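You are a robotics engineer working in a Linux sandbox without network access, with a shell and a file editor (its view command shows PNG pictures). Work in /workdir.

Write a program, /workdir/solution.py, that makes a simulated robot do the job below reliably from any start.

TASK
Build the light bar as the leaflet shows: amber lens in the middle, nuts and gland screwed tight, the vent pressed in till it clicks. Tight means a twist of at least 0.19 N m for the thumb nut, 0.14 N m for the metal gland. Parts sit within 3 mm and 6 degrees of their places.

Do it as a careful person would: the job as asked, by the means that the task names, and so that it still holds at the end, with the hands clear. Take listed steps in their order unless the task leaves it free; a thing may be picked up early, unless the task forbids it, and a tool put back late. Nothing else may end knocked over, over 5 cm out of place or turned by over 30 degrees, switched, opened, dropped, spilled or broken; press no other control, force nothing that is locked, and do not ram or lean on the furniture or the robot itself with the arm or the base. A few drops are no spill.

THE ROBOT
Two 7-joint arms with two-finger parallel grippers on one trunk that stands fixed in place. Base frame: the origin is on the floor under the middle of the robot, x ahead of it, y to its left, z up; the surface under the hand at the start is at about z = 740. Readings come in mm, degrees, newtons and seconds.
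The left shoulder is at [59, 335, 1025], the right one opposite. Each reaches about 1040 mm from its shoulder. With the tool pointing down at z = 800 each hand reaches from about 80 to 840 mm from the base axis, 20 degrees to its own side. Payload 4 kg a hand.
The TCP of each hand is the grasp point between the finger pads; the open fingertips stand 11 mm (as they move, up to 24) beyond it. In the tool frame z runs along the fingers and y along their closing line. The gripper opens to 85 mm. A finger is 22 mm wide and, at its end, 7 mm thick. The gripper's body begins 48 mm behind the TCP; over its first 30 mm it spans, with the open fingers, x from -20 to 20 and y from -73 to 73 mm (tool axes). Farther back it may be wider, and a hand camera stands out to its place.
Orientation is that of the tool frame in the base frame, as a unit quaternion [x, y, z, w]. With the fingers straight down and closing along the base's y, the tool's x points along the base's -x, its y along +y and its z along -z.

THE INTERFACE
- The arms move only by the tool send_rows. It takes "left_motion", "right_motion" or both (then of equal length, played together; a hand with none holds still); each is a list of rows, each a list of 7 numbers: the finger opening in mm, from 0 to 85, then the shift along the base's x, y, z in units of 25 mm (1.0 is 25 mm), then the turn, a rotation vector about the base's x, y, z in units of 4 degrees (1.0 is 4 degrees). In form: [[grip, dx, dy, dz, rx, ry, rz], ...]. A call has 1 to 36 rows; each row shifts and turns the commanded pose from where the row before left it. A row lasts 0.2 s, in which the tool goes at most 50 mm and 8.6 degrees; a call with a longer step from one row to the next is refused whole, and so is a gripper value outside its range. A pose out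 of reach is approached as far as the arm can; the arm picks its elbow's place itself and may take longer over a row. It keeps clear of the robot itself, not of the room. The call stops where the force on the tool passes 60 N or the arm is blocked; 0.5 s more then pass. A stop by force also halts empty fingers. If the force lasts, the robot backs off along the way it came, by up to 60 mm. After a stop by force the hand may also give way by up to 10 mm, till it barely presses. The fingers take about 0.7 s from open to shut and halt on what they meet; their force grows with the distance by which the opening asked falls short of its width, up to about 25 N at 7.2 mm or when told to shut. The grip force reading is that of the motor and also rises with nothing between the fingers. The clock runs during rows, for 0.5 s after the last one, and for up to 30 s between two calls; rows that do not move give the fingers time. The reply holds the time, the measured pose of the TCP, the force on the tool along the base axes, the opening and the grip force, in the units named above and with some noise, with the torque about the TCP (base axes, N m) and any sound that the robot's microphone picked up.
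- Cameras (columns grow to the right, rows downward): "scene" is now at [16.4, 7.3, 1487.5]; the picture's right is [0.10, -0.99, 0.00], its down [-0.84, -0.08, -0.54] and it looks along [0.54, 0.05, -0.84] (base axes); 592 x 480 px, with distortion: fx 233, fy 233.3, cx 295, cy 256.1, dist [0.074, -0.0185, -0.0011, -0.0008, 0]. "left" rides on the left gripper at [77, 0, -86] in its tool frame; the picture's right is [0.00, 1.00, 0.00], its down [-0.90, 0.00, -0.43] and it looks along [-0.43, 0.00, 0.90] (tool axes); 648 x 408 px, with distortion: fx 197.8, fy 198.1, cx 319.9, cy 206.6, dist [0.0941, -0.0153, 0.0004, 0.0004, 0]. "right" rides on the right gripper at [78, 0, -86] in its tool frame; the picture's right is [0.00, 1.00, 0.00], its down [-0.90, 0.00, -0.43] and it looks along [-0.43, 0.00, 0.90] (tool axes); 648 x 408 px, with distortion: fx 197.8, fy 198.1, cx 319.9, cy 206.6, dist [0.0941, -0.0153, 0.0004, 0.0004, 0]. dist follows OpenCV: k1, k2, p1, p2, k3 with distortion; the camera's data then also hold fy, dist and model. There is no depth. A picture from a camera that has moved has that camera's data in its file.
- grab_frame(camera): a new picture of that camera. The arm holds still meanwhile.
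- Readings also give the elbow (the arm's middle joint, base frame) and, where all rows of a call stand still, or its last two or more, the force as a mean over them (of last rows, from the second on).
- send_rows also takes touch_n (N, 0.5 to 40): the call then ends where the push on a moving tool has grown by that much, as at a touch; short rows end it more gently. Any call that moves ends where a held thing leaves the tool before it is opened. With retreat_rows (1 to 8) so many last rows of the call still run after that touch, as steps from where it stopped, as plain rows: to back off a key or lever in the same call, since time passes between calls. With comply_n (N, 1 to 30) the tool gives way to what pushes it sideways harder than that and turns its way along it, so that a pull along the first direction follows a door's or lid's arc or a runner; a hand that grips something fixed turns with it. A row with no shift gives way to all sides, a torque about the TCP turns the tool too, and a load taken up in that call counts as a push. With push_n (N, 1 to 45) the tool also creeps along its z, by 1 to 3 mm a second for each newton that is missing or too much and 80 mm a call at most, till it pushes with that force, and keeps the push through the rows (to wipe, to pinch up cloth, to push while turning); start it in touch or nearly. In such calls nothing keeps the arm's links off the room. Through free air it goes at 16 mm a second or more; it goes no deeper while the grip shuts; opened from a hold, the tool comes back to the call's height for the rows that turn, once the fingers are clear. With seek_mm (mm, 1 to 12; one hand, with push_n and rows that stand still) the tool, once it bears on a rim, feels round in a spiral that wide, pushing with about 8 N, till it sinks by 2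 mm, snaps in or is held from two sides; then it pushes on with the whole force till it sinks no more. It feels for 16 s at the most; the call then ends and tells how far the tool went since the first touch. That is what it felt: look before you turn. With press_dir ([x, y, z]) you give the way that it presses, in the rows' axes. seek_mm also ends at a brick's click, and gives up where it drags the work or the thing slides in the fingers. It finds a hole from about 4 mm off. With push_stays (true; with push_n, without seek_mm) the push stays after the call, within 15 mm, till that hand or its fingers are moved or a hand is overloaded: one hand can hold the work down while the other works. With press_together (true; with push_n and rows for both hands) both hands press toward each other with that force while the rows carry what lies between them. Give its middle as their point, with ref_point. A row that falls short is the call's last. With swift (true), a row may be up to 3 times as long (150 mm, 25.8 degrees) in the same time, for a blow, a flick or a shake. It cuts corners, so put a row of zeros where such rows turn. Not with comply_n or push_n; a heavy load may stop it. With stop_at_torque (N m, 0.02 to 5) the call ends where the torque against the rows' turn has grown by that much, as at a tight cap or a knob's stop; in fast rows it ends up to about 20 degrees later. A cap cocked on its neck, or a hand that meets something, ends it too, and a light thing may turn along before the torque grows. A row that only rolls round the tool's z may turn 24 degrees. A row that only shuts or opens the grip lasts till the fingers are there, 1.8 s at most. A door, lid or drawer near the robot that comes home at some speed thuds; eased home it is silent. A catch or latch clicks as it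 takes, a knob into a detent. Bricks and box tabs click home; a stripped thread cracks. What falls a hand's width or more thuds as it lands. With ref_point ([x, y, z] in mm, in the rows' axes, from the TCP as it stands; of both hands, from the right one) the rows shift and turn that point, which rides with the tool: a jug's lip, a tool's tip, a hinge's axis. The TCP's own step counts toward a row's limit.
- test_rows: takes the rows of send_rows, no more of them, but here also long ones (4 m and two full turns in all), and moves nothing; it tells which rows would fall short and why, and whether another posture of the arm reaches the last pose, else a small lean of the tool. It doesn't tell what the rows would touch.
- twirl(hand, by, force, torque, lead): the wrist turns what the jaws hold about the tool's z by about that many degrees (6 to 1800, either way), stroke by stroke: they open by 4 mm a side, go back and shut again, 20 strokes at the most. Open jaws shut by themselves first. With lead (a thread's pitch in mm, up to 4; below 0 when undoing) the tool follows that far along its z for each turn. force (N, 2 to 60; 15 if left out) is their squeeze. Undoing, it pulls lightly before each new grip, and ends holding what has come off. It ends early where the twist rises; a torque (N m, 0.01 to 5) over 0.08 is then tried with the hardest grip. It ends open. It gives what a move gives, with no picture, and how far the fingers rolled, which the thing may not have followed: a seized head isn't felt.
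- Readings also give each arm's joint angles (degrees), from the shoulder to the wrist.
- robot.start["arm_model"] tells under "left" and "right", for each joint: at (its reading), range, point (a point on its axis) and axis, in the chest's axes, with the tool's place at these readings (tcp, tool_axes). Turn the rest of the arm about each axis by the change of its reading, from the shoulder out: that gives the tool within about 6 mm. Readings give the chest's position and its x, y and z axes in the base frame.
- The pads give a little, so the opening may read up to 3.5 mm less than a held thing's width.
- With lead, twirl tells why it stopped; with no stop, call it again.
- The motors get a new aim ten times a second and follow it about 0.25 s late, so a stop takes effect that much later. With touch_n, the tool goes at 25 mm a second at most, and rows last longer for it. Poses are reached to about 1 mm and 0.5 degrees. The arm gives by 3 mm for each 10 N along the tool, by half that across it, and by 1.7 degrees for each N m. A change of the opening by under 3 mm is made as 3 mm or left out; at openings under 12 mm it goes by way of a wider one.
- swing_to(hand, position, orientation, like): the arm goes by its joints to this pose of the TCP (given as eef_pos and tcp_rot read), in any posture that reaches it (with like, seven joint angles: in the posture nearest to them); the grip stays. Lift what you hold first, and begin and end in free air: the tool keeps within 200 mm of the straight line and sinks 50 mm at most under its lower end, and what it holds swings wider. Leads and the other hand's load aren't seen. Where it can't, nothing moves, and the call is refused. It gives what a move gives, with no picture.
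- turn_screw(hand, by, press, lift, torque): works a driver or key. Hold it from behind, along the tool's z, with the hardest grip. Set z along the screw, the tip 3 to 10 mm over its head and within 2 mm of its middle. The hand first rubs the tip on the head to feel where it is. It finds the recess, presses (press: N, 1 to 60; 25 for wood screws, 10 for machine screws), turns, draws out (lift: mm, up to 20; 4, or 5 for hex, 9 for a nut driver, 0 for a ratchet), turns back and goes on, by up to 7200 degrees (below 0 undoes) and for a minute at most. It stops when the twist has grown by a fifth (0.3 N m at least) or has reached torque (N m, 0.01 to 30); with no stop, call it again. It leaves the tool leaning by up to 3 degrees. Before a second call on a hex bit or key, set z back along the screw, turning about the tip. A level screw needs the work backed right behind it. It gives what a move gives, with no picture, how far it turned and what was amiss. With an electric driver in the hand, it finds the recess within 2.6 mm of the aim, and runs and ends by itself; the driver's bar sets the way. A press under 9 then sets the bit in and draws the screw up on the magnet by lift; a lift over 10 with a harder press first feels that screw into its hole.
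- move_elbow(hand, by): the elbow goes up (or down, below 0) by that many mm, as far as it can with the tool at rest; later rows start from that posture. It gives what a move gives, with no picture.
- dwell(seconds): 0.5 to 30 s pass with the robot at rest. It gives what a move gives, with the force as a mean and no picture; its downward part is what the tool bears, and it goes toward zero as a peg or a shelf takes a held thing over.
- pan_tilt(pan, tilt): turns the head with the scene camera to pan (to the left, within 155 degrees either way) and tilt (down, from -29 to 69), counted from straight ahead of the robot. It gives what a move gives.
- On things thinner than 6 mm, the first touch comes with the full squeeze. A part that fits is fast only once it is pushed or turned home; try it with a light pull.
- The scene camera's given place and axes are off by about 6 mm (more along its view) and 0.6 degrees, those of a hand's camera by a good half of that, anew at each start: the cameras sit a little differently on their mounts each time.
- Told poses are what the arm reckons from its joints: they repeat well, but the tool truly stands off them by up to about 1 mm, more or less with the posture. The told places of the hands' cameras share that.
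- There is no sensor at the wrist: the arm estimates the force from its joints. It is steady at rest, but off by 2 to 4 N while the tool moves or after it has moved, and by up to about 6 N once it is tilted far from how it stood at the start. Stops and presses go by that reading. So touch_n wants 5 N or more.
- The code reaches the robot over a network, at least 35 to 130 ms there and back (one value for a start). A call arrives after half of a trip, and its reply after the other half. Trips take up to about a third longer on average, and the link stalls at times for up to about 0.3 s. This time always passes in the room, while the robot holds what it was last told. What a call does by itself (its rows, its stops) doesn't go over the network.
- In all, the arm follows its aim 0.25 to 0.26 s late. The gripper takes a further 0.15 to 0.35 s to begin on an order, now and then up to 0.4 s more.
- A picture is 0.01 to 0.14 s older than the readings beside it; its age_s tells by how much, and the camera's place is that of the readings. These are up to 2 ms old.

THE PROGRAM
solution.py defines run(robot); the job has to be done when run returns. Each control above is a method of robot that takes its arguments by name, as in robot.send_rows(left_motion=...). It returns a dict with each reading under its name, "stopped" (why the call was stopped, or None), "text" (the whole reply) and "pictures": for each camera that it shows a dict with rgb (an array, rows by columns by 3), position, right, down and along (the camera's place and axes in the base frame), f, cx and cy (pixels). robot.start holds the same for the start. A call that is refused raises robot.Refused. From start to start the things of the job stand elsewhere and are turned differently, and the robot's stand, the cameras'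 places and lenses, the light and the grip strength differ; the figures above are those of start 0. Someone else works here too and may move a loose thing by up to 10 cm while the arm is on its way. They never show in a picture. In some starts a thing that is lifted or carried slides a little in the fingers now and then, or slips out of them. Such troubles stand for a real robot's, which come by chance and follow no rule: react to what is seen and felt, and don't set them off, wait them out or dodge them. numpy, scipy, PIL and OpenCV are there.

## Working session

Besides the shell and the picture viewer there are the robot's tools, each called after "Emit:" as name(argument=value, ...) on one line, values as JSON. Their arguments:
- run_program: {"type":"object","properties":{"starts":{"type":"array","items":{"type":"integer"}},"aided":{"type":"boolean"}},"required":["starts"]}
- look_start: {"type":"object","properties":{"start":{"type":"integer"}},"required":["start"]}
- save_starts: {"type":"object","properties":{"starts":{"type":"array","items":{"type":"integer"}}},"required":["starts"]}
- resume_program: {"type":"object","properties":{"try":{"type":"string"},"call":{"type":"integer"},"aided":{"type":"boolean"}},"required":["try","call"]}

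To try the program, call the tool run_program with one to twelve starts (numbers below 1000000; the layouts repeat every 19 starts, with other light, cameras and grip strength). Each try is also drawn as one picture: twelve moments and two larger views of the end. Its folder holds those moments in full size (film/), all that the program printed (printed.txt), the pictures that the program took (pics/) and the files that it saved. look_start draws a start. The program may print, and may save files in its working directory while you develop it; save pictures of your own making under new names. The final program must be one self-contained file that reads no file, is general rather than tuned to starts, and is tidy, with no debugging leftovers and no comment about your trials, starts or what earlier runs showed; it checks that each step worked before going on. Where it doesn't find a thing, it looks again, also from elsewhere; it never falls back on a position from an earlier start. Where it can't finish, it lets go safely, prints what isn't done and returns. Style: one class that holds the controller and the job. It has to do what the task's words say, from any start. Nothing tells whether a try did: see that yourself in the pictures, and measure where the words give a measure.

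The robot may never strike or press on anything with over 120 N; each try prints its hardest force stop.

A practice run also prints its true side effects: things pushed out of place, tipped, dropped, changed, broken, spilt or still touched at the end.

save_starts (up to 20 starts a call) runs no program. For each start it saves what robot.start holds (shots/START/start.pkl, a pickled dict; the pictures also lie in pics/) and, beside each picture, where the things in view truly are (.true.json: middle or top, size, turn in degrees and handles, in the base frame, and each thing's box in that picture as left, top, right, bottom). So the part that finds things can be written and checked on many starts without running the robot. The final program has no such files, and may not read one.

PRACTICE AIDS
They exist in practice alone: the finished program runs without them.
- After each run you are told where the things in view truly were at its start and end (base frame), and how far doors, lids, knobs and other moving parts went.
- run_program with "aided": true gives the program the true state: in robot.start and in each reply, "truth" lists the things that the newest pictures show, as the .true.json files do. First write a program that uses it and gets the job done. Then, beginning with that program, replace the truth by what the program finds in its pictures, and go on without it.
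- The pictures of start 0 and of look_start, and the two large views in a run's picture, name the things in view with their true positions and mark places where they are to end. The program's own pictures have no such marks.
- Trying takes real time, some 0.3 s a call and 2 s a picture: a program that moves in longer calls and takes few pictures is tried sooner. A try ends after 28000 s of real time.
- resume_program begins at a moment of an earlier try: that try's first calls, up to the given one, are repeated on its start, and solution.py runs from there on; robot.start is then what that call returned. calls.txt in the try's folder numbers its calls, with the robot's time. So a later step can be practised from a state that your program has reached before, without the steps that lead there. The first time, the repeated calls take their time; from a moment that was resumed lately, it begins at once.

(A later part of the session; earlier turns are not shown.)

Emit:
run_program(starts=[0,5,14,1,9,17], aided=true)

```text
start 0: the program ran to its end; ended at 1635 s after 837 calls; force stops 1, the hardest at 65 N; side effects: none; picture: runs/033_start0/film.png
truly, at the start (base frame, mm): finned lamp base middle [542.0, 15.0, 759.0], turned -92.0 degrees; potted driver middle [710.0, 231.0, 751.0], turned 23.0 degrees; led module middle [573.0, 434.0, 744.0], turned -170.0 degrees; reflector cup middle [637.0, 341.0, 752.0], turned -138.0 degrees; flood lens middle [558.0, 344.0, 749.0], turned -5.0 degrees; led module middle [475.0, 490.0, 744.0], turned 105.0 degrees; reflector cup middle [445.0, 236.0, 752.0], turned 176.0 degrees; amber lens middle [398.0, 379.0, 749.0], turned -50.0 degrees; led module middle [360.0, 303.0, 744.0], turned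 -23.0 degrees; reflector cup middle [636.0, 168.0, 752.0], turned -6.0 degrees; flood lens middle [642.0, 231.0, 749.0], turned 12.0 degrees; lamp gasket middle [411.0, -29.0, 754.0], turned -84.0 degrees; lamp hood middle [686.0, -15.0, 761.0], turned -90.0 degrees; thumb nut middle [618.0, -224.0, 749.0], turned -94.0 degrees; thumb nut middle [717.0, -226.0, 749.0], turned -122.0 degrees; thumb nut middle [317.0, -128.0, 749.0], turned 158.0 degrees
truly, at the end (base frame, mm): finned lamp base middle [539.0, 15.0, 759.0], turned -92.0 degrees; potted driver middle [543.0, 119.0, 775.0], turned -92.0 degrees; led module middle [538.0, -22.0, 768.0], turned 88.0 degrees; reflector cup middle [540.0, 24.0, 778.0], turned 160.0 degrees; flood lens middle [542.0, 71.0, 794.0], turned -97.0 degrees; led module middle [540.0, 25.0, 768.0], turned -92.0 degrees; reflector cup middle [541.0, 71.0, 778.0], turned 114.0 degrees; amber lens middle [540.0, 24.0, 794.0], turned -147.0 degrees; led module middle [542.0, 71.0, 768.0], turned -92.0 degrees; reflector cup middle [538.0, -23.0, 778.0], turned -69.0 degrees; flood lens middle [538.0, -23.0, 794.0], turned -65.0 degrees; lamp gasket middle [541.0, 46.0, 766.0], turned -92.0 degrees; lamp hood middle [540.0, 45.0, 789.0], turned -92.0 degrees; thumb nut middle [517.0, 172.0, 782.0], turned 30.0 degrees; thumb nut middle [564.0, -80.0, 782.0], turned -5.0 degrees; thumb nut middle [573.0, 169.0, 782.0], turned -7.0 degrees
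1)]
   grasp right -124 z [ 0.28  0.41 -0.87] True 14.9
   [137 take:hover]   hover [ -7.8 -13.8   0. ] -140.0 0.93
Setback: the lying has moved
   [138 inspect]   inspect right gland [ 448. -248.  739.] [('lying', array([ 447.8, -248.7,  739.1]), 236.0, 1.19), ('lying', array([ 448.1, -248.6,  739.1]), 236.0, 1.08)]
   grasp right -124 z [ 0.28  0.41 -0.87] True 14.9
   [139 take:hover]   hover [ -7.2 -13.2   0. ] -140.0 0.94
Setback: the lying has moved
   [140 inspect]   inspect right gland [ 448. -249.  739.] [('lying', array([ 447.5, -248.6,  739.1]), 236.0, 1.19)]
   grasp right -124 z [ 0.28  0.41 -0.87] True 15.0
   [141 take:hover]   hover [ -7.2 -13.2   0. ] -140.0 0.95
Setback: the lying has moved
   [142 inspect]   inspect right gland [ 448. -249.  739.] [('lying', array([ 447.6, -248.6,  739.1]), 236.0, 1.19), ('lying', array([ 447.8, -248.7,  739.1]), 236.0, 1.14)]
   grasp right -124 z [ 0.28  0.41 -0.87] True 15.0
   [143 take:hover]   hover [ -6.6 -12.6   0. ] -140.0 0.94
Setback: the lying has moved
   [144 inspect]   inspect right gland [ 448. -249.  739.] [('lying', array([ 447.8, -248.5,  739.1]), 236.0, 1.21), ('lying', array([ 448. , -248.7,  739.1]), 236.0, 1.11)]
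   grasp right -124 z [ 0.28  0.41 -0.87] True 15.0
   [145 take:hover]   hover [ -7.2 -13.2   0. ] -140.0 0.9
Setback: the lying has moved
   [146 inspect]   inspect right gland [ 448. -249.  739.] [('lying', array([ 447.9, -248.6,  739.1]), 236.0, 1.2), ('lying', array([ 448.1, -248.6,  739.1]), 236.0, 1.15)]
   grasp right -124 z [ 0.28  0.41 -0.87] True 15.0
   [147 take:hover]   hover [ -7.2 -13.2   0. ] -140.0 0.98
Setback: the lying has moved
   [148 inspect]   inspect right gland [ 448. -249.  739.] [('lying', array([ 447.8, -249. ,  739.1]), 236.0, 1.19), ('lying', array([ 447.8, -248.9,  739.1]), 236.0, 1.1)]
   grasp right -124 z [ 0.28  0.41 -0.87] True 15.0
   [149 take:hover]   hover [ -7.2 -12.6   0. ] -140.0 0.96
Setback: the lying has moved
   [150 inspect]   inspect right gland [ 448. -249.  739.] [('lying', array([ 447.5, -248.9,  739.1]), 236.0, 1.2), ('lying', array([ 447.6, -248.9,  739.1]), 236.0, 1.13)]
   grasp right -124 z [ 0.28  0.41 -0.87] True 15.0
   [151 take:hover]   hover [ -7.2 -13.2   0. ] -136.0 0.91
Setback: the lying has moved
the right hand was stopped: stopped in row 2 (right hand): the force on the tool passed its limit at 65 N (the readings are from after the stop); the commanded pose is now the measured one
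Not done: gland, vent

start 5: the program ran to its end; ended at 1711 s after 1109 calls; force stops 0; side effects: none; picture: runs/033_start5/film.png
truly, at the start (base frame, mm): finned lamp base middle [613.0, 21.0, 759.0], turned -92.0 degrees; potted driver middle [698.0, 276.0, 751.0], turned -107.0 degrees; led module middle [560.0, 346.0, 744.0], turned 169.0 degrees; reflector cup middle [805.0, 274.0, 752.0], turned 1.0 degrees; flood lens middle [562.0, 497.0, 749.0], turned -116.0 degrees; led module middle [458.0, 413.0, 744.0], turned -130.0 degrees; reflector cup middle [546.0, 268.0, 752.0], turned 89.0 degrees; amber lens middle [727.0, 444.0, 749.0], turned 13.0 degrees; led module middle [898.0, 193.0, 744.0], turned -158.0 degrees; reflector cup middle [457.0, 180.0, 752.0], turned 104.0 degrees; flood lens middle [633.0, 247.0, 749.0], turned -85.0 degrees; lamp gasket middle [494.0, -4.0, 754.0], turned -94.0 degrees; lamp hood middle [727.0, 26.0, 761.0], turned -93.0 degrees; thumb nut middle [763.0, -172.0, 749.0], turned 158.0 degrees; thumb nut middle [446.0, -227.0, 749.0], turned -25.0 degrees; thumb nut middle [755.0, -253.0, 749.0], turned -62.0 degrees
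truly, at the end (base frame, mm): finned lamp base middle [617.0, 19.0, 759.0], turned -91.0 degrees; potted driver middle [619.0, 123.0, 775.0], turned 89.0 degrees; led module middle [617.0, 29.0, 768.0], turned 89.0 degrees; flood lens middle [618.0, 76.0, 794.0], turned 138.0 degrees; led module middle [618.0, 76.0, 768.0], turned 89.0 degrees; amber lens middle [617.0, 29.0, 794.0], turned -93.0 degrees; led module middle [616.0, -18.0, 768.0], turned 89.0 degrees; flood lens middle [616.0, -18.0, 794.0], turned -116.0 degrees; lamp gasket middle [618.0, 50.0, 766.0], turned -91.0 degrees; lamp hood middle [618.0, 50.0, 789.0], turned -91.0 degrees; thumb nut middle [592.0, 176.0, 782.0], turned -179.0 degrees; thumb nut middle [588.0, -74.0, 782.0], turned 48.0 degrees; thumb nut middle [644.0, -75.0, 782.0], turned 65.0 degrees; thumb nut middle [488.0, 544.0, 749.0], turned 104.0 degrees; metal gland middle [468.0, -332.0, 752.0], turned -53.0 degrees; breather vent middle [591.0, -327.0, 750.0], turned -139.0 degrees
0. ] 0.0 0.95
   took nut err [ 0.4 -0.3 -0.7] width 24.8
   [147 take:held]   [148 locate:place]   base left [614.2  18.8 740.6] -92.44 0.9 209
   short [579.4 143.7 882.2] [648.93 173.98 825.42]
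Setback: the left hand fell short
   [149 set_aside]   aside [512. 280. 740.] 0.0 0
   set down at [ 0.3 -0.3 -0.1]
   [150 inspect]   inspect left nut [512. 280. 740.] [('nut', array([512. , 279.6, 740.2]), -0.0, 0.97)]
   grasp left -45 z [ 0.  0. -1.] True 2.0
   [151 take:hover]   hover [0.1 0.  0. ] -0.0 1.0
   took nut err [-0.5 -0.4 -0.3] width 24.4
   [152 take:held]   [153 locate:place]   base left [614.2  19.  740.7] -92.44 0.91 212
   short [579.  143.4 882.2] [648.65 173.25 825.08]
Setback: the left hand fell short
   [154 set_aside]   aside [512. 280. 740.] 0.0 0
   set down at [-0.2 -0.3  0. ]
   [155 inspect]   inspect left nut [512. 280. 740.] [('nut', array([511.5, 279.7, 740.2]), 0.0, 1.0)]
   grasp left -45 z [ 0.  0. -1.] True 2.0
   [156 take:hover]   hover [-0.2  0.2  0. ] 0.0 1.0
   took nut err [-0.1  0.4  0.5] width 24.8
   [157 take:held]   [158 locate:place]   base left [614.   19.  740.7] -92.45 0.9 208
   short [580.2 144.4 882.4] [648.58 173.64 824.28]
Setback: the left hand fell short
   [159 set_aside]   aside [512. 280. 740.] 0.0 0
   set down at [ 0.4 -0.4  0.2]
   [160 inspect]   inspect left nut [512. 280. 740.] [('nut', array([512.4, 279.5, 740.2]), 0.0, 0.97)]
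   grasp left -45 z [ 0.  0. -1.] True 2.0
   [161 take:hover]   hover [-0.1 -0.  -0. ] 0.0 1.0
   took nut err [ 1.   0.4 -0.4] width 24.4
   [162 take:held]   [163 locate:place]   base left [614.3  19.1 740.7] -92.42 0.9 209
   short [579.6 144.1 883.1] [649.26 174.78 825.16]
Setback: the left hand fell short
   [164 set_aside]   aside [512. 280. 740.] 0.0 0
   set down at [-0.1  0.2  0.1]
   [165 inspect]   inspect left nut [512. 280. 740.] [('nut', array([511.7, 280.1, 740.2]), -0.0, 1.0)]
   grasp left -30 z [ 0.  0. -1.] True 1.8
   [166 take:hover]   hover [0.  0.3 0. ] 0.0 1.0
   took nut err [0.1 0.1 0.1] width 24.4
   [167 take:held]   [168 locate:place]   base left [614.1  18.9 740.7] -92.44 0.89 210
   short [580.  144.4 882.7] [648.77 173.76 824.68]
Setback: the left hand fell short
   short [ 559.  -125.1  753. ] [ 554.27 -126.97  734.33]
the right hand fell short
   short [ 374.8 -543.3  981. ] [ 380. -540. 1000.]
Setback: the right hand fell short
   [169 set_aside]   aside [488. 544. 740.] 30.0 30
   set down at [0.5 0.  0.5]
Not done: nut, gland, vent

start 14: the program ran to its end; ended at 1038 s after 791 calls; force stops 0; side effects: lb hood is still touched; picture: runs/033_start14/film.png
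truly, at the start (base frame, mm): finned lamp base middle [659.0, -82.0, 759.0], turned -86.0 degrees; potted driver middle [771.0, 324.0, 751.0], turned -16.0 degrees; led module middle [489.0, 291.0, 744.0], turned 84.0 degrees; reflector cup middle [455.0, 403.0, 752.0], turned 119.0 degrees; flood lens middle [561.0, 333.0, 749.0], turned -146.0 degrees; led module middle [443.0, 171.0, 744.0], turned 4.0 degrees; reflector cup middle [519.0, 450.0, 752.0], turned -89.0 degrees; amber lens middle [644.0, 372.0, 749.0], turned -93.0 degrees; led module middle [512.0, 133.0, 744.0], turned -155.0 degrees; reflector cup middle [550.0, 253.0, 752.0], turned 105.0 degrees; flood lens middle [596.0, 138.0, 749.0], turned -68.0 degrees; lamp gasket middle [489.0, -52.0, 754.0], turned -95.0 degrees; lamp hood middle [804.0, 104.0, 761.0], turned -93.0 degrees; thumb nut middle [480.0, -357.0, 749.0], turned -138.0 degrees; thumb nut middle [811.0, -292.0, 749.0], turned 103.0 degrees; thumb nut middle [752.0, -146.0, 749.0], turned -79.0 degrees
truly, at the end (base frame, mm): finned lamp base middle [659.0, -82.0, 759.0], turned -86.0 degrees; potted driver middle [651.0, 22.0, 775.0], turned -86.0 degrees; led module middle [662.0, -119.0, 768.0], turned -86.0 degrees; reflector cup middle [655.0, -25.0, 778.0], turned 33.0 degrees; flood lens middle [655.0, -25.0, 794.0], turned 129.0 degrees; led module middle [655.0, -25.0, 768.0], turned -86.0 degrees; amber lens middle [659.0, -72.0, 794.0], turned -178.0 degrees; led module middle [658.0, -72.0, 768.0], turned -86.0 degrees; flood lens middle [661.0, -118.0, 794.0], turned -34.0 degrees; lamp gasket middle [657.0, -51.0, 766.0], turned -86.0 degrees; lamp hood middle [379.0, 540.0, 979.0], turned 0.0 degrees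; thumb nut middle [480.0, -357.0, 749.0], turned -138.0 degrees; thumb nut middle [811.0, -292.0, 749.0], turned 103.0 degrees; thumb nut middle [752.0, -146.0, 749.0], turned -79.0 degrees; thumb nut middle [765.0, -237.0, 749.0], turned 28.0 degrees; metal gland middle [462.0, -270.0, 752.0], turned 178.0 degrees
   [120 locate:place]   base left [658.3 -81.8 740.7] -85.69 0.9 114
   short [623.4 -53.5 877.7] [655.91 -50.76 834.91]
Setback: the left hand fell short
   [121 set_aside]   aside [560. 328. 740.] 30.0 30
   set down at [ 0.3 -0.1  0.2]
   [122 inspect]   inspect left hood [560. 328. 740.] [('hood', array([560. , 328. , 739.9]), 29.2, 0.88)]
   grasp left 29 z [ 0.  0. -1.] True 5.1
   [123 take:hover]   hover [-0.4 -0.3 -0. ] -0.0 0.85
   took hood err [ 0.  -0.2 -0.4] width 55.9
   [124 take:held]   [125 locate:place]   base left [658.5 -82.1 740.6] -85.69 0.92 115
   short [623.9 -52.2 876.7] [656.17 -51.03 835.03]
Setback: the left hand fell short
   [126 set_aside]   aside [584. 496. 740.] 30.0 30
   set down at [ 0.7 -0.1 -0.1]
   [127 inspect]   inspect left hood [584. 496. 740.] [('hood', array([584.4, 495.7, 739.9]), 29.4, 0.87)]
   grasp left 29 z [ 0.  0. -1.] True 4.8
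   [128 take:hover]   hover [-0.6 -0.2  0. ] -0.1 0.86
   took hood err [-0.2 -0.5 -0.1] width 55.9
   [129 take:held]   [130 locate:place]   base left [658.1 -81.9 740.5] -85.69 0.9 113
   short [623.3 -53.6 878.3] [655.79 -50.63 834.69]
Setback: the left hand fell short
   [131 set_aside]   aside [560. 208. 740.] 60.0 60
   set down at [-0.2  0.   0.1]
   [132 inspect]   inspect left hood [560. 208. 740.] [('hood', array([560.2, 208.6, 739.9]), 59.6, 0.94)]
   grasp left 60 z [ 0.  0. -1.] True 5.8
   [133 take:hover]   hover [-0.5 -0.3 -0. ] -0.0 0.88
   took hood err [ 0.3 -0.1 -0.1] width 55.9
   [134 take:held]   [135 locate:place]   base left [658.4 -82.  740.7] -85.7 0.9 112
   short [622.8 -53.  877.9] [656.12 -51.17 834.9 ]
Setback: the left hand fell short
Setback: no room to put the hood down
   short [ 619.3 -217.4  766.7] [ 615.74 -227.57  734.38]
the right hand fell short
Setback: no room to put the hood down
Setback: no room to put the hood down
Setback: no room to put the hood down
Setback: no room to put the hood down
Setback: no room to put the hood down
Setback: no room to put the hood down
Setback: no room to put the hood down
Setback: no room to put the hood down
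   short [ 374.3 -549.4  969.1] [ 380. -540. 1000.]
Setback: the right hand fell short
Setback: no room to put the hood down
Setback: no room to put the hood down
Setback: no room to put the hood down
Setback: no room to put the hood down
Setback: no room to put the hood down
Setback: no room to put the hood down
Setback: no room to put the hood down
Not done: hood, nut, nut, nut, nut, gland, vent

start 1: the program ran to its end; ended at 1754 s after 854 calls; force stops 1, the hardest at 76 N; side effects: none; picture: runs/033_start1/film.png
truly, at the start (base frame, mm): finned lamp base middle [514.0, -127.0, 759.0], turned -87.0 degrees; potted driver middle [462.0, 346.0, 751.0], turned 51.0 degrees; led module middle [407.0, 222.0, 744.0], turned -4.0 degrees; reflector cup middle [568.0, 207.0, 752.0], turned 96.0 degrees; flood lens middle [677.0, 226.0, 749.0], turned -121.0 degrees; led module middle [445.0, 126.0, 744.0], turned -180.0 degrees; reflector cup middle [637.0, 41.0, 752.0], turned 87.0 degrees; amber lens middle [495.0, 231.0, 749.0], turned 41.0 degrees; led module middle [364.0, 142.0, 744.0], turned -47.0 degrees; reflector cup middle [345.0, 305.0, 752.0], turned -13.0 degrees; flood lens middle [623.0, 136.0, 749.0], turned 79.0 degrees; lamp gasket middle [389.0, -68.0, 754.0], turned -87.0 degrees; lamp hood middle [646.0, -220.0, 761.0], turned -89.0 degrees; thumb nut middle [382.0, -331.0, 749.0], turned -141.0 degrees; thumb nut middle [486.0, -478.0, 749.0], turned 0.0 degrees; thumb nut middle [393.0, -471.0, 749.0], turned 167.0 degrees
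truly, at the end (base frame, mm): finned lamp base middle [515.0, -127.0, 759.0], turned -87.0 degrees; potted driver middle [510.0, -23.0, 775.0], turned -87.0 degrees; led module middle [516.0, -164.0, 768.0], turned -88.0 degrees; reflector cup middle [517.0, -164.0, 778.0], turned 40.0 degrees; flood lens middle [517.0, -164.0, 794.0], turned 176.0 degrees; led module middle [514.0, -117.0, 768.0], turned 92.0 degrees; reflector cup middle [514.0, -117.0, 778.0], turned 30.0 degrees; amber lens middle [514.0, -117.0, 794.0], turned -16.0 degrees; led module middle [512.0, -70.0, 768.0], turned -88.0 degrees; reflector cup middle [512.0, -70.0, 778.0], turned 140.0 degrees; flood lens middle [512.0, -70.0, 794.0], turned 14.0 degrees; lamp gasket middle [514.0, -97.0, 766.0], turned -87.0 degrees; lamp hood middle [514.0, -97.0, 789.0], turned -87.0 degrees; thumb nut middle [536.0, 30.0, 782.0], turned -46.0 degrees; thumb nut middle [480.0, 27.0, 782.0], turned 154.0 degrees; thumb nut middle [547.0, -220.0, 782.0], turned 132.0 degrees
es; another posture of the arm reaches the last pose)
   no: left [ 340. -259.  766.] -152  mm and 0.0 degrees; no clear posture reaches the last pose from here; it does with the tool turned by [-13.0, -7.0, 0.0] degrees about the base axes)
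   no: left [ 340. -259.  766.] 28  mm and 0.0 degrees; no clear posture reaches the last pose from here; it does with the tool turned by [-5.0, -14.0, 0.0] degrees about the base axes)
   no: left [ 343. -258.  768.] -152  mm and 0.0 degrees; no clear posture reaches the last pose from here; it does with the tool turned by [-13.0, -7.0, 4.0] degrees about the base axes)
   grasp left 28 z [ 0.23  0.12 -0.97] False 20.2
   [145 inspect]   inspect left lying [ 340. -259.  740.] [('lying', array([ 338.4, -258.9,  740.1]), 212.0, 1.22), ('lying', array([ 491.7, -251.6,  740.1]), 268.0, 1.44)]
   grasp left -148 z [ 0.42  0.26 -0.87] True 11.9
   [146 take:hover]   hover [-16.8  -8.4   0. ] -160.0 0.92
Setback: the lying has moved
   [147 inspect]   inspect right gland [ 338. -259.  740.] [('lying', array([ 338.8, -258.9,  740. ]), 212.0, 1.26), ('lying', array([ 453.2, -109.9,  740. ]), 180.0, 1.1), ('lying', array([ 407.8, -127.7,  740. ]), 92.0, 0.94)]
   no: left [ 326. -267.  769.] -148  would fall short: row 4 (row 4: the arm would meet the other arm; short by 23.0 mm and 4.0 degrees; another posture of the arm reaches the last pose)
   no: left [ 339. -259.  766.] -148  mm and 0.0 degrees; no clear posture reaches the last pose from here; it does with the tool turned by [-13.0, -8.0, 0.0] degrees about the base axes)
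   no: left [ 339. -259.  766.] 32  mm and 0.0 degrees; no clear posture reaches the last pose from here; it does with the tool turned by [-4.0, -15.0, 0.0] degrees about the base axes)
   no: left [ 342. -257.  768.] -148  mm and 0.0 degrees; no clear posture reaches the last pose from here; it does with the tool turned by [-12.0, -8.0, 4.0] degrees about the base axes)
   no: left [ 336. -261.  768.] 32 0 mm and 0.0 degrees; no clear posture reaches the last pose from here; it does with the tool turned by [8.0, -13.0, 0.0] degrees about the base axes)
   grasp left -148 z [-0.42 -0.26 -0.87] False 21.6
   short [ 310.  -206.6  777.9] [ 316.55 -211.78  787.11]
Setback: the left hand fell short
the right hand was stopped: stopped in row 20 (right hand): the force on the tool passed its limit at 76 N (the readings are from after the stop); the commanded pose is now the measured one
Not done: gland, vent

start 9: the program ran to its end; ended at 1821 s after 1220 calls; force stops 1, the hardest at 68 N; side effects: none; picture: runs/033_start9/film.png
truly, at the start (base frame, mm): finned lamp base middle [595.0, 71.0, 759.0], turned -89.0 degrees; potted driver middle [677.0, 499.0, 751.0], turned -60.0 degrees; led module middle [473.0, 313.0, 744.0], turned 179.0 degrees; reflector cup middle [839.0, 318.0, 752.0], turned 91.0 degrees; flood lens middle [507.0, 487.0, 749.0], turned 82.0 degrees; led module middle [668.0, 373.0, 744.0], turned 140.0 degrees; reflector cup middle [400.0, 373.0, 752.0], turned 85.0 degrees; amber lens middle [662.0, 605.0, 749.0], turned -100.0 degrees; led module middle [479.0, 387.0, 744.0], turned -150.0 degrees; reflector cup middle [542.0, 555.0, 752.0], turned 14.0 degrees; flood lens middle [563.0, 330.0, 749.0],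 turned 62.0 degrees; lamp gasket middle [466.0, 88.0, 754.0], turned -87.0 degrees; lamp hood middle [715.0, 136.0, 761.0], turned -89.0 degrees; thumb nut middle [424.0, -167.0, 749.0], turned 57.0 degrees; thumb nut middle [733.0, -146.0, 749.0], turned -171.0 degrees; thumb nut middle [685.0, -84.0, 749.0], turned 34.0 degrees
truly, at the end (base frame, mm): finned lamp base middle [594.0, 71.0, 759.0], turned -89.0 degrees; potted driver middle [593.0, 175.0, 775.0], turned -89.0 degrees; led module middle [594.0, 81.0, 768.0], turned 90.0 degrees; flood lens middle [594.0, 128.0, 794.0], turned -22.0 degrees; led module middle [595.0, 34.0, 768.0], turned 91.0 degrees; amber lens middle [594.0, 80.0, 794.0], turned 140.0 degrees; led module middle [594.0, 128.0, 768.0], turned 91.0 degrees; flood lens middle [595.0, 33.0, 794.0], turned 3.0 degrees; lamp gasket middle [594.0, 102.0, 766.0], turned -89.0 degrees; lamp hood middle [594.0, 102.0, 789.0], turned -89.0 degrees; thumb nut middle [564.0, 227.0, 782.0], turned 86.0 degrees; thumb nut middle [623.0, -23.0, 782.0], turned -57.0 degrees; thumb nut middle [567.0, -23.0, 782.0], turned 112.0 degrees; thumb nut middle [440.0, 520.0, 749.0], turned 105.0 degrees; metal gland middle [480.0, -174.0, 752.0], turned 167.0 degrees; breather vent middle [740.0, -74.0, 750.0], turned -160.0 degrees
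hand fell short
   [170 set_aside]   aside [488. 328. 740.] 0.0 0
   set down at [-0.2 -0.3  0.2]
   [171 inspect]   inspect left nut [488. 328. 740.] [('nut', array([487.7, 327. , 740.1]), 0.0, 0.92)]
   grasp left -30 z [ 0.  0. -1.] True 1.8
   [172 take:hover]   hover [-0.4  0.4  0. ] 0.0 1.0
   took nut err [ 1.  -0.2 -0. ] width 24.1
   [173 take:held]   [174 locate:place]   base left [595.1  70.4 740.1] -89.35 0.91 201
   short [567.4 202.6 879.6] [621.65 227.75 824.16]
Setback: the left hand fell short
   [175 set_aside]   aside [488. 328. 740.] 0.0 0
   set down at [-0.2 -0.2  0. ]
   [176 inspect]   inspect left nut [488. 328. 740.] [('nut', array([487.5, 327.6, 740.1]), -0.0, 0.94)]
   grasp left -45 z [ 0.  0. -1.] True 2.1
   [177 take:hover]   hover [-0.3  0.2  0. ] 0.0 1.0
   took nut err [-0.3 -0.  -0. ] width 24.9
   [178 take:held]   [179 locate:place]   base left [594.8  70.4 740.2] -89.33 0.9 205
   short [567.4 204.6 879.5] [620.85 226.49 824.26]
Setback: the left hand fell short
   [180 set_aside]   aside [488. 328. 740.] 0.0 0
   set down at [ 0.6 -0.4  0. ]
   [181 inspect]   inspect left nut [488. 328. 740.] [('nut', array([487.9, 327.6, 740.1]), 0.0, 0.92)]
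   grasp left -45 z [ 0.  0. -1.] True 2.1
   [182 take:hover]   hover [-0.2  0.1 -0. ] 0.0 1.0
   took nut err [ 0.3  0.1 -0.6] width 24.1
   [183 take:held]   [184 locate:place]   base left [594.9  70.5 740.1] -89.32 0.89 204
   short [566.9 202.  879.8] [621.11 227.18 824.82]
Setback: the left hand fell short
   [185 set_aside]   aside [488. 328. 740.] 0.0 0
   set down at [ 0.3 -0.3  0.1]
   [186 inspect]   inspect left nut [488. 328. 740.] [('nut', array([488.4, 327.8, 740.1]), 0.0, 0.94)]
   grasp left -30 z [ 0.  0. -1.] True 1.8
   [187 take:hover]   hover [-0.5  0.5  0. ] 0.0 1.0
   took nut err [ 0.3 -0.2 -0.2] width 24.1
   [188 take:held]   [189 locate:place]   base left [594.8  70.6 740. ] -89.33 0.89 202
   short [567.4 203.4 880.3] [621.04 227.33 824.33]
Setback: the left hand fell short
   no: right [543. -75. 734.] 0 d would fall short: row 3 (row 3: the arm would meet the other arm; short by 9.0 mm and 1.0 degrees; another posture of the arm reaches the last pose)
the right hand was stopped: stopped in row 21 (right hand): the force on the tool passed its limit at 68 N (the readings are from after the stop); the commanded pose is now the measured one
   [190 set_aside]   aside [440. 520. 740.] 30.0 30
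   set down at [ 0.5 -0.2  0.1]
Not done: nut, gland, vent

start 17: the program ran to its end; ended at 1077 s after 640 calls; force stops 1, the hardest at 63 N; side effects: none; picture: runs/033_start17/film.png
truly, at the start (base frame, mm): finned lamp base middle [615.0, -21.0, 759.0], turned -87.0 degrees; potted driver middle [722.0, 205.0, 751.0], turned -80.0 degrees; led module middle [564.0, 425.0, 744.0], turned -121.0 degrees; reflector cup middle [485.0, 351.0, 752.0], turned -97.0 degrees; flood lens middle [589.0, 314.0, 749.0], turned -77.0 degrees; led module middle [474.0, 244.0, 744.0], turned 56.0 degrees; reflector cup middle [596.0, 521.0, 752.0], turned -159.0 degrees; amber lens middle [744.0, 455.0, 749.0], turned -123.0 degrees; led module middle [762.0, 311.0, 744.0], turned -93.0 degrees; reflector cup middle [653.0, 233.0, 752.0], turned 176.0 degrees; flood lens middle [582.0, 242.0, 749.0], turned -109.0 degrees; lamp gasket middle [477.0, 40.0, 754.0], turned -87.0 degrees; lamp hood middle [764.0, -7.0, 761.0], turned 104.0 degrees; thumb nut middle [884.0, -229.0, 749.0], turned 161.0 degrees; thumb nut middle [592.0, -350.0, 749.0], turned -13.0 degrees; thumb nut middle [717.0, -393.0, 749.0], turned 95.0 degrees
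truly, at the end (base frame, mm): finned lamp base middle [615.0, -21.0, 759.0], turned -87.0 degrees; potted driver middle [610.0, 82.0, 775.0], turned -87.0 degrees; led module middle [613.0, 35.0, 768.0], turned 93.0 degrees; reflector cup middle [609.0, 33.0, 783.0], turned 162.0 degrees; flood lens middle [600.0, 28.0, 794.0], turned -154.0 degrees; led module middle [615.0, -11.0, 768.0], turned -87.0 degrees; reflector cup middle [613.0, -12.0, 783.0], turned 125.0 degrees; amber lens middle [604.0, -13.0, 794.0], turned 130.0 degrees; led module middle [618.0, -58.0, 768.0], turned 93.0 degrees; reflector cup middle [561.0, -62.0, 765.0], turned 88.0 degrees; flood lens middle [537.0, -68.0, 753.0], turned 39.0 degrees; lamp gasket middle [563.0, 5.0, 771.0], turned -82.0 degrees; lamp hood middle [764.0, -7.0, 761.0], turned 104.0 degrees; thumb nut middle [884.0, -229.0, 749.0], turned 161.0 degrees; thumb nut middle [592.0, -350.0, 749.0], turned -13.0 degrees; thumb nut middle [717.0, -393.0, 749.0], turned 95.0 degrees
r]   hover [-0.5  0.1  0. ] -0.0 1.0
   took flood err [0.5 0.1 0.4] width 38.0
   [81 take:held]   [82 locate:place]   base left [615.7 -22.4 740.3] -87.1 0.98 203
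   drop 0.0   [83 place] drop 0.0
   seat (0, 0) -1.4 err [ 0.4 -0.7 -1.4] [ 0.1 -0.1  0. ] 8.8
   [84 locate:place]   base left [615.6 -22.2 740.2] -87.09 0.96 199
   confirm [ 0.5 -0.3] 1.0 change 1.56
STEP gasket [-31.2   0. ] 574
   [85 inspect]   inspect left gasket [477.  39. 752.] [('gasket', array([477.1,  39. , 751.8]), 93.2, 1.0)]
   grasp left -87 z [ 0.  0. -1.] True 1.8
   [86 take:hover]   hover [-0.1 -0.   0.2] -0.0 1.0
   took gasket err [ 0.5 -0.3 -0.4] width 84.0
   [87 take:held]   [88 locate:place]   base left [615.7 -22.5 740.2] -87.13 0.91 99
Setback: the left hand was stopped: stopped in row 11 (left hand): the held thing left the tool; the commanded pose is now the measured one
   [89 inspect]   inspect left gasket [605.   7. 873.] []
Setback: the gasket is not where it was seen
   [90 inspect]   inspect right gasket [478. -22. 751.] []
Setback: the gasket is not where it was seen
   [91 survey]   [92 survey]   [93 survey]   [94 survey]   [95 survey]   [96 survey]   [97 survey]   [98 survey]   [99 survey]   [100 survey]   [101 survey]   [102 survey]   [103 survey]   [104 survey]Setback: no gasket in sight
   [105 survey]   [106 survey]   [107 survey]   [108 survey]   [109 survey]   [110 survey]   [111 survey]   [112 inspect]   inspect left gasket [570.   0. 751.] []
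Setback: the gasket is not where it was seen
   [113 survey]   [114 survey]   [115 survey]   [116 survey]   [117 survey]   [118 survey]   [119 survey]   [120 inspect]   inspect right gasket [572.  -2. 751.] []
Setback: the gasket is not where it was seen
   [121 survey]   [122 survey]   [123 survey]   [124 survey]   [125 survey]   [126 survey]   [127 survey]   [128 survey]   [129 survey]   [130 survey]   [131 survey]   [132 survey]   [133 survey]   [134 survey]Setback: no gasket in sight
   [135 survey]   [136 survey]   [137 survey]   [138 survey]   [139 survey]   [140 survey]   [141 survey]   [142 survey]   [143 survey]   [144 survey]   [145 survey]   [146 survey]   [147 inspect]   inspect right gasket [571.  -1. 751.] []
Setback: the gasket is not where it was seen
the right hand was stopped: stopped in row 12 (right hand): the force on the tool passed its limit at 63 N (the readings are from after the stop); the commanded pose is now the measured one
Not done: gasket, hood, nut, nut, nut, nut, gland, vent
```

```bash
cd /workdir && ls runs | tail -8 && for s in 0 5 14 1 9 17; do echo "=== $s"; grep -n "STEP\|Setback" runs/033_start$s/printed.txt | cut -c1-110 | awk '{printf "%s | ", $0} END {print ""}' | cut -c1-1500; done
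```

```text
031_start0
032_start0
033_start0
033_start1
033_start14
033_start17
033_start5
033_start9
=== 0
6:STEP driver [-104.3    0. ] 132 | 16:STEP module [-57.1   0. ] 179 | 26:STEP module [-9.9  0. ] 221 | 36:STEP module [37.3  0. ] 267 | 46:STEP cup [-57.1   0. ] 312 | 56:STEP cup [-9.9  0. ] 350 | 66:STEP cup [37.3  0. ] 391 | 76:STEP flood [-57.1   0. ] 431 | 86:STEP amber [-9.9  0. ] 470 | 96:STEP flood [37.3  0. ] 511 | 106:STEP gasket [-31.2   0. ] 550 | 116:STEP hood [-31.2   0. ] 605 | 126:STEP nut [93.65 28.  ] 650 | 141:STEP nut [-156.05  -28.  ] 837 | 156:STEP nut [ 93.65 -28.  ] 1025 | 171:STEP nut [-156.05   28.  ] 1220 | 202:Setback: the nut is not where it was seen | 217:STEP gland [146.7  20.1] 1483 | 221:Setback: the lying has moved | 225:Setback: the lying has moved | 229:Setback: the lying has moved | 233:Setback: the lying has moved | 237:Setback: the lying has moved | 241:Setback: the lying has moved | 245:Setback: the lying has moved | 249:Setback: the lying has moved | 
=== 5
7:STEP driver [-104.3    0. ] 137 | 17:STEP module [-57.1   0. ] 183 | 27:STEP module [-9.9  0. ] 226 | 37:STEP module [37.3  0. ] 269 | 53:STEP cup [-57.1   0. ] 357 | 63:STEP cup [-9.9  0. ] 396 | 73:STEP cup [37.3  0. ] 441 | 83:STEP flood [-57.1   0. ] 482 | 93:STEP amber [-9.9  0. ] 522 | 103:STEP flood [37.3  0. ] 564 | 113:STEP gasket [-31.2   0. ] 606 | 122:Setback: the right hand was stopped: stopped in row 7 (right hand): the force on the tool changed by as mu | 144:Setback: the gasket is not where it was seen | 154:STEP hood [-31.2   0. ] 693 | 169:STEP nut [93.65 28.  ] 745 | 184:STEP nut [-156.05  -28.  ] 939 | 213:STEP nut [ 93.65 -28.  ] 1168 | 228:STEP nut [-156.05   28.  ] 1354 | 257:Setback: the nut is not where it was seen | 260:Setback: the nut is not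 where it was seen | 311:Setback: the nut is not where it was seen | 318:Setback: the left hand fell short | 327:Setback: the left hand fell short | 336:Setback: the left hand fell short | 345:Setback: the left hand fell short | 354:Setback: the left hand fell short | 358:Setback: the right hand fell short | 
=== 14
5:STEP driver [-104.3    0. ] 131 | 15:STEP module [-57.1   0. ] 180 | 26:STEP module [-9.9  0. ] 224 | 32:Setback: the module is not between the fingers | 54:STEP module [37.3  0. ] 331 | 65:STEP cup [-57.1   0. ] 381 | 75:STEP cup [-9.9  0. ] 425 | 85:STEP cup [37.3  0. ] 470 | 95:STEP flood [-57.1   0. ] 511 | 105:STEP amber [-9.9  0. ] 553 | 115:STEP flood [37.3  0. ] 594 | 135:STEP gasket [-31.2   0. ] 645 | 145:STEP hood [-31.2   0. ] 695 | 158:Setback: the left hand fell short | 167:Setback: the left hand fell short | 176:Setback: the left hand fell short | 185:Setback: the left hand fell short | 194:Setback: the left hand fell short | 203:Setback: the left hand fell short | 212:Setback: the left hand fell short | 213:Setback: no room to put the hood down | 216:Setback: no room to put the hood down | 217:Setback: no room to put the hood down | 218:Setback: no room to put the hood down | 219:Setback: no room to put the hood down | 220:Setback: no room to put the hood down | 221:Setback: no room to put the hood down | 222:Setback: no room to put the hood down | 223:Setback: no room to put the hood down | 225:Setback: the right hand fell short | 226:Setback: no room to put the hood down | 227:Setback: no room to put the hood down | 228:Setback: no room to put the hood down | 229:Setback: no room to put the hood down | 230:Setback: no room to put the hood down | 231:Setback: no room to put the hood down | 232:Setback: no room to put the hood down | 
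=== 1
5:STEP driver [-104.3    0. ] 135 | 15:STEP module [-57.1   0. ] 186 | 25:STEP module [-9.9  0. ] 231 | 35:STEP module [37.3  0. ] 277 | 45:STEP cup [-57.1   0. ] 322 | 73:STEP cup [-9.9  0. ] 371 | 83:STEP cup [37.3  0. ] 414 | 93:STEP flood [-57.1   0. ] 457 | 103:STEP amber [-9.9  0. ] 500 | 113:STEP flood [37.3  0. ] 540 | 123:STEP gasket [-31.2   0. ] 584 | 133:STEP hood [-31.2   0. ] 642 | 143:STEP nut [93.65 28.  ] 688 | 158:STEP nut [-156.05  -28.  ] 869 | 173:STEP nut [ 93.65 -28.  ] 1063 | 188:STEP nut [-156.05   28.  ] 1252 | 203:STEP gland [146.7  20.1] 1441 | 214:Setback: the lying has moved | 225:Setback: the lying has moved | 236:Setback: the lying has moved | 247:Setback: the lying has moved | 258:Setback: the lying has moved | 269:Setback: the lying has moved | 279:Setback: the lying has moved | 288:Setback: the left hand fell short | 
=== 9
5:STEP driver [-104.3    0. ] 136 | 15:STEP module [-57.1   0. ] 214 | 25:STEP module [-9.9  0. ] 256 | 30:Setback: the module is not between the fingers | 41:STEP module [37.3  0. ] 316 | 51:STEP cup [-57.1   0. ] 360 | 61:STEP cup [-9.9  0. ] 401 | 71:STEP cup [37.3  0. ] 445 | 81:STEP flood [-57.1   0. ] 488 | 91:STEP amber [-9.9  0. ] 528 | 101:STEP flood [37.3  0. ] 569 | 111:STEP gasket [-31.2   0. ] 609 | 121:STEP hood [-31.2   0. ] 657 | 131:STEP nut [93.65 28.  ] 702 | 146:STEP nut [-156.05  -28.  ] 893 | 199:Setback: the nut is not where it was seen | 230:Setback: the nut is not where it was seen | 232:Setback: the nut is not where it was seen | 280:Setback: the nut is not where it was seen | 295:STEP nut [ 93.65 -28.  ] 1230 | 310:STEP nut [-156.05   28.  ] 1430 | 312:Setback: the nut is not where it was seen | 326:Setback: the left hand fell short | 335:Setback: the left hand fell short | 344:Setback: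 the left hand fell short | 353:Setback: the left hand fell short | 362:Setback: the left hand fell short | 371:Setback: the left hand fell short | 380:Setback: the left hand fell short | 
=== 17
5:STEP driver [-104.3    0. ] 131 | 15:STEP module [-57.1   0. ] 181 | 25:STEP module [-9.9  0. ] 227 | 35:STEP module [37.3  0. ] 271 | 45:STEP cup [-57.1   0. ] 319 | 55:STEP cup [-9.9  0. ] 362 | 65:STEP cup [37.3  0. ] 408 | 75:STEP flood [-57.1   0. ] 449 | 85:STEP amber [-9.9  0. ] 489 | 96:STEP flood [37.3  0. ] 534 | 106:STEP gasket [-31.2   0. ] 574 | 112:Setback: the left hand was stopped: stopped in row 11 (left hand): the held thing left the tool; the comma | 114:Setback: the gasket is not where it was seen | 116:Setback: the gasket is not where it was seen | 117:   [91 survey]   [92 survey]   [93 survey]   [94 survey]   [95 survey]   [96 survey]   [97 survey]   [98 s | 119:Setback: the gasket is not where it was seen | 121:Setback: the gasket is not where it was seen | 122:   [121 survey]   [122 survey]   [123 survey]   [124 survey]   [125 survey]   [126 survey]   [127 survey]  | 124:Setback: the gasket is not where it was seen | 
```

```bash
cd /workdir && sed -n 303,362p dev/c_job.py
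```

```text
    def inspect(self, hand, lead):
        """Measures a thing from close above, and follows it if it has been moved."""
        long = KINDS[lead.kind].size[0] > 100
        for _ in range(3):
            view = self.peer(hand, lead.pos, 230 if long else 150 if lead.kind in ('gland', 'lying') else 175, 0 if long else None)
            finds = self.sight(hand, view, lead.kind, lead.pos, 260 if long else 130) if view else []
            things = [measure(view, find) for find in finds]
            print('   inspect', hand.name, lead.kind, lead.pos.round(), [(t.kind, t.pos.round(1), round(t.yaw, 1), round(t.share, 2)) for t in things])  #dbg
            things = [thing for thing in things if thing.share > KINDS[thing.kind].share]
            if not things:
                break
            lead = min(things, key=lambda thing: gap(thing.pos, lead.pos))
            if gap(lead.pos, view.pos) < 20:
                if long:
                    self.long[lead.kind] = lead
                return lead
        raise Setback(f'the {lead.kind} is not where it was seen')

    def locate(self, hand, step):
        """Measures the base afresh from above a place on it; returns that place and the picture."""
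        base, edges = self.long['base'], KINDS['base'].edges
        if self.cover:
            plate, outline, free = edges[0], KINDS[self.cover].edges[0], edges[0].points[:, 0] > 115
            edges = [Item(**{**vars(plate), 'points': plate.points[free], 'normals': plate.normals[free]}), *edges[1:],
                     Item(**{**vars(outline), 'points': outline.points + (COVER, 0, PLATE + 4 * (self.cover == 'hood'))})]
        view = self.peer(hand, base.pos + base.rot[:, 0] * step.at[0] * .7, 235, 0, (0, 15, 30))
        if not view:
            raise Setback('the base is out of reach')
        found = fit(view, edges, base.pos * FLAT + UP * hand.table, base.rot, (6, 6, .3, 0, 0, 3), (6, 3, 1.5))
        print('   base', hand.name, found.pos.round(1), round(found.yaw, 2), round(found.share, 2), found.hits)  #dbg
        if found.share < .5:
            raise Setback('the base is not where it was')
        self.long['base'] = Item(kind='base', **vars(found))
        return found.pos + found.rot @ step.at, view

    def calibrate(self, hand):
        """Finds how the camera sits on its mount, and the table's height, from views all round the gasket."""
        gasket = self.long.get('gasket') or self.lead('gasket')
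        hand.mount, fits = np.zeros(6), []
        for turn, height, lean in ((110, 260, 0), (110, 190, 20), (55, 190, -12), (0, 190, 0), (0, 270, 25),
                                   (-55, 190, -12), (-110, 190, 20), (-110, 260, 0)):
            view = self.peer(hand, gasket.pos, height, bearing(gasket.pos - hand.shoulder) + turn, [lean])
            if view:
                start = fits[-1] if fits else gasket
                fits.append(fit(view, KINDS['gasket'].edges, start.pos, rz(start.yaw), (20, 20, 10, 1, 1, 10), (14, 7, 3, 1.5)))

        def errors(x):
            return np.concatenate([misfit(edge, x[6:9], rz(x[9]), remount(edge.view, x)) + x[10]
                                   for each in fits for edge in each.found] + [x[:6] / [10, 10, 10, 1, 1, 1]])

        good = len(fits) > 3 and min(each.share for each in fits) > .7
        if good:
            answer = least_squares(errors, np.r_[np.zeros(6), fits[0].pos, fits[0].yaw, 0], loss='cauchy', f_scale=.5)
            print('   calibrate', hand.name, answer.x.round(2), np.percentile(abs(answer.fun), [50, 90]).round(2))  #dbg
            good = np.percentile(abs(answer.fun), 90) < 1
        if not good:
            self.long.pop('gasket', None)
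            raise Setback(f'the views of the {hand.name} camera do not agree')
        hand.mount, hand.table = answer.x[:6], answer.x[8] - RACK
```

```bash
cd /workdir && for s in 0 5 14 1 9 17; do stat -c '%y %n' runs/033_start$s/printed.txt; done; ls runs/033_start0; sed -n 171,222p runs/033_start0/printed.txt | cut -c1-260
```

```text
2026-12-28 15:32:41.398815256 +0000 runs/033_start0/printed.txt
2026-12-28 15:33:11.726880579 +0000 runs/033_start5/printed.txt
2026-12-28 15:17:21.733413488 +0000 runs/033_start14/printed.txt
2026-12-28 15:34:51.705366335 +0000 runs/033_start1/printed.txt
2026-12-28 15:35:01.135505748 +0000 runs/033_start9/printed.txt
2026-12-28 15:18:31.249410366 +0000 runs/033_start17/printed.txt
calls.txt
film
film.png
log.pkl
pics
printed.txt
solution.py
STEP nut [-156.05   28.  ] 1220
   [120 survey]   [121 survey]   [122 survey]   [123 inspect]   inspect right nut [ 321. -115.  740.] [('nut', array([ 316.7, -128.1,  739.1]), -0.0, 0.86), ('nut', array([400. , -20.3, 739.1]), -0.0, 0.26), ('nut', array([403.8, -56.7, 739.1]), 0.0, 0.3), ('n
   no: left [ 317. -128.  772.] 0 mm and 0.0 degrees; no clear posture reaches the last pose from here; it does with the tool turned by [-11.0, -11.0, 0.0] degrees about the base axes)
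   no: left [ 317. -128.  772.] 180 0 mm and 0.0 degrees; no clear posture reaches the last pose from here; it does with the tool turned by [-15.0, 0.0, 0.0] degrees about the base axes)
   grasp right 0 z [ 0.  0. -1.] False 20.1
   [124 take:hover]   hover [-0.5 -0.8 -0. ] 0.0 0.9
   took nut err [ 0.4 -0.3  0.1] width 24.8
   [125 take:held]   [126 set_aside]   aside [392. 112. 739.] 60.0 60
   set down at [ 0.1  0.7 -0.5]
   no: left [328. 155. 829.] -34  mm and 6.0 degrees; no clear posture reaches the last pose from here; it does with the tool turned by [-8.0, -12.0, 0.0] degrees about the base axes)
   no: left [345.  89. 812.] 26 ld fall short: row 3, 4 (row 3: the arm would meet the other arm; short by 128.0 mm and 8.0 degrees; another posture of the arm reaches the last pose)
   no: left [362.  97. 804.] 26 ld fall short: row 3, 4 (row 3: the arm would meet the other arm; short by 124.0 mm and 9.0 degrees; another posture of the arm reaches the last pose)
   no: left [380. 106. 800.] 26 d fall short: row 3, 4 (row 3: the arm would meet the other arm; short by 106.0 mm and 10.0 degrees; another posture of the arm reaches the last pose)
   no: left [398. 115. 799.] 26 d fall short: row 3, 4 (row 3: the arm would meet the other arm; short by 103.0 mm and 12.0 degrees; another posture of the arm reaches the last pose)
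   no: left [323.  78. 829.] 26 0 mm and 7.0 degrees; no clear posture reaches the last pose from here; it does with the tool turned by [7.0, -13.0, 0.0] degrees about the base axes)
   no: left [395. 164. 812.] -94 ld fall short: row 3, 4 (row 3: the arm would meet the other arm; short by 62.0 mm and 15.0 degrees; another posture of the arm reaches the last pose)
   no: left [394. 145. 804.] -94 ld fall short: row 3, 4 (row 3: the arm would meet the other arm; short by 64.0 mm and 15.0 degrees; another posture of the arm reaches the last pose)
   no: left [393. 126. 800.] -94 ld fall short: row 4, 5 (row 4: the arm would meet the other arm; short by 62.0 mm and 14.0 degrees; another posture of the arm reaches the last pose)
   no: left [392. 106. 799.] -94 ld fall short: row 4, 5 (row 4: the arm would meet the other arm; short by 64.0 mm and 15.0 degrees; another posture of the arm reaches the last pose)
   no: left [397. 189. 829.] -94  mm and 15.0 degrees; no clear posture reaches the last pose from here; it does with the tool turned by [-15.0, 1.0, 0.0] degrees about the base axes)
   no: left [380.  61. 812.] 76  mm and 26.0 degrees; no clear posture reaches the last pose from here; it does with the tool turned by [15.0, -4.0, 0.0] degrees about the base axes)
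   no: left [384.  80. 804.] 76 d fall short: row 3, 4 (row 3: the arm would meet the other arm; short by 167.0 mm and 28.0 degrees; another posture of the arm reaches the last pose)
   no: left [389.  99. 800.] 76 d fall short: row 3, 4 (row 3: the arm would meet the other arm; short by 158.0 mm and 29.0 degrees; another posture of the arm reaches the last pose)
   no: left [394. 118. 799.] 76 d fall short: row 4, 5 (row 4: the arm would meet the other arm; short by 144.0 mm and 29.0 degrees; another posture of the arm reaches the last pose)
   no: left [374.  37. 829.] 76  mm and 25.0 degrees; no clear posture reaches the last pose from here; it does with the tool turned by [29.0, -7.0, 0.0] degrees about the base axes)
   no: left [434. 143. 812.] -144 ld fall short: row 4, 5 (row 4: the arm would meet the other arm; short by 81.0 mm and 28.0 degrees; another posture of the arm reaches the last pose)
   no: left [419. 132. 804.] -144 ld fall short: row 4, 5 (row 4: the arm would meet the other arm; short by 77.0 mm and 26.0 degrees; another posture of the arm reaches the last pose)
   no: left [403. 120. 800.] -144 ld fall short: row 4, 5 (row 4: the arm would meet the other arm; short by 71.0 mm and 24.0 degrees; another posture of the arm reaches the last pose)
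   no: left [387. 108. 799.] -144 ld fall short: row 5, 6 (row 5: the arm would meet the other arm; short by 66.0 mm and 22.0 degrees; another posture of the arm reaches the last pose)
   no: left [454. 157. 829.] -144  mm and 31.0 degrees; no clear posture reaches the last pose from here; it does with the tool turned by [-9.0, 12.0, 0.0] degrees about the base axes)
   inspect left nut [392. 112. 739.] []
Setback: the nut is not where it was seen
   [127 survey]   [128 survey]   [129 inspect]   inspect left nut [393. 112. 740.] [('nut', array([391.9, 112.2, 739.6]), -0.0, 1.0), ('nut', array([302.2, 112.4, 739.6]), -0.0, 0.35)]
   grasp left -45 z [ 0.  0. -1.] True 1.6
   [130 take:hover]   hover [0.1 0.3 0. ] 0.0 1.0
   took nut err [ 0.3 -0.1  0.3] width 24.8
   [131 take:held]   [132 locate:place]   base left [539.   13.4 739.9] -92.21 0.9 210
   drop 0.0   [133 place] drop 0.0
   seat (0, 0) 0.1 err [0.3 0.3 0.1] [0.  0.2 0. ] 6.5
   [134 locate:place]   base left [539.2  12.8 740. ] -92.29 0.87 204
   confirm [-0.2  0.7] 0.81 change 0.6
   [135 locate:screw]   base left [539.1  13.2 739.8] -92.26 0.86 204
   twirl 1444 [-0.6  0.2 -0.1] 37.6 ['fingers rolled: 70.0', 'strokes: 2']
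   twirl 1454 [ 0.   0.7 -0.3] 36.0 ['fingers rolled: 70.0', 'strokes: 2']
   twirl 1470 [ 0.  -0.6  0.3] 37.1 ['fingers rolled: 27.0', 'strokes: 2', 'stopped: the twist at the wrist rose to the torque asked for']
   twirl 1483 [0.  0.4 0.2] 37.1 ['fingers rolled: 1.0', 'strokes: 2', 'stopped: the twist at the wrist rose to the torque asked for']
STEP gland [146.7  20.1] 1483
   [136 inspect]   inspect right gland [ 450. -244.  739.] [('lying', array([ 448.3, -249. ,  739.1]), 236.0, 1.19), ('lying', array([ 448.3, -248.4,  739.1]), 236.0, 1.1)]
   grasp right -124 z [ 0.28  0.41 -0.87] True 14.9
   [137 take:hover]   hover [ -7.8 -13.8   0. ] -140.0 0.93
Setback: the lying has moved
   [138 inspect]   inspect right gland [ 448. -248.  739.] [('lying', array([ 447.8, -248.7,  739.1]), 236.0, 1.19), ('lying', array([ 448.1, -248.6,  739.1]), 236.0, 1.08)]
```

```bash
cd /workdir && cat tmp/R.py tmp/show.py; sed -n 146,235p runs/033_start9/printed.txt | cut -c1-220 | grep -v "^   no:"
```

```text
import pickle,glob,sys,types,numpy as np,cv2
from D import mont
np.set_printoptions(suppress=True, linewidth=200, precision=2, legacy='1.25')
G=types.ModuleType('G'); exec(''.join(open('/workdir/dev/'+f).read() for f in('a_geo.py','b_see.py','c_job.py')),G.__dict__)
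def log(n): return pickle.load(open(glob.glob(f'/workdir/runs/{n}*')[0]+'/log.pkl','rb'))
def hand(e):
    h=G.Item(**e['hand']); h.load=h.load and G.Item(**h.load); return h
def view(e,load=False):
    v=G.Item(**e['view']); v.rgb=v.rgb.astype(np.float32); h=hand(e)
    if not hasattr(v,'tool_pos'):
        v.pos=v.pos-np.array([-.19,-.88,-.56] if h.name=='left' else [-.68,.98,-.13]); v.tool_pos,v.tool_rot=h.pos,h.rot
    v.hidden=v.fingers=G.finger_mask(v,h); G.balance(v,h.table); return v
import pickle,sys,numpy as np,cv2
L=pickle.load(open(sys.argv[1]+'/log.pkl','rb'))
I=[int(a) for a in sys.argv[2:]] or range(len(L))
ims=[]
for i in I:
    im=np.ascontiguousarray(L[i]['view']['rgb'][::-1,::-1,::-1]).astype(np.uint8); cv2.putText(im,f"{i} {L[i]['tag']}",(5,20),0,.6,(0,255,0),2); ims.append(im)
n=3 if len(ims)>4 or len(ims)==3 else min(2,len(ims))
while len(ims)%n: ims.append(0*ims[0])
cv2.imwrite('/workdir/tmp/a.png',np.vstack([np.hstack(ims[j:j+n]) for j in range(0,len(ims),n)]))
STEP nut [-156.05  -28.  ] 893
   [109 inspect]   inspect right nut [ 424. -167.  739.] [('nut', array([ 424. , -167.2,  739.1]), -0.0, 0.83)]
   grasp right 30 z [ 0.  0. -1.] False 16.1
   [110 take:hover]   hover [-0.1  0.  -0. ] 0.0 1.0
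   took nut err [0.4 0.1 0.1] width 24.9
   [111 take:held]   [112 set_aside]   aside [ 440. -104.  739.] 30.0 30
   set down at [0.4 0.2 0. ]
   inspect left nut [ 440. -104.  739.] []
Setback: the nut is not where it was seen
   [113 inspect]   inspect right nut [685. -84. 739.] [('nut', array([684.8, -84.4, 739.1]), 0.0, 0.89)]
   grasp right 15 z [ 0.  0. -1.] False 16.1
   [114 take:hover]   hover [ 0.1 -0.1  0. ] -0.0 1.0
   took nut err [0.1 0.3 0. ] width 24.4
   [115 take:held]   [116 set_aside]   aside [ 416. -176.  739.] 30.0 30
   set down at [0.3 0.4 0.1]
   inspect left nut [ 416. -176.  739.] []
Setback: the nut is not where it was seen
   [117 survey]   [118 survey]   [119 survey]   [120 inspect]   inspect left nut [672. 112. 740.] []
Setback: the nut is not where it was seen
   [121 survey]   [122 inspect]   inspect right nut [ 439. -101.  740.] [('nut', array([ 417. , -175.4,  739.1]), -0.0, 1.0), ('nut', array([ 439.9, -104.1,  739.1]), -0.0, 0.94), ('nut', array([354.9, -31.7, 739.1]), 0.
```

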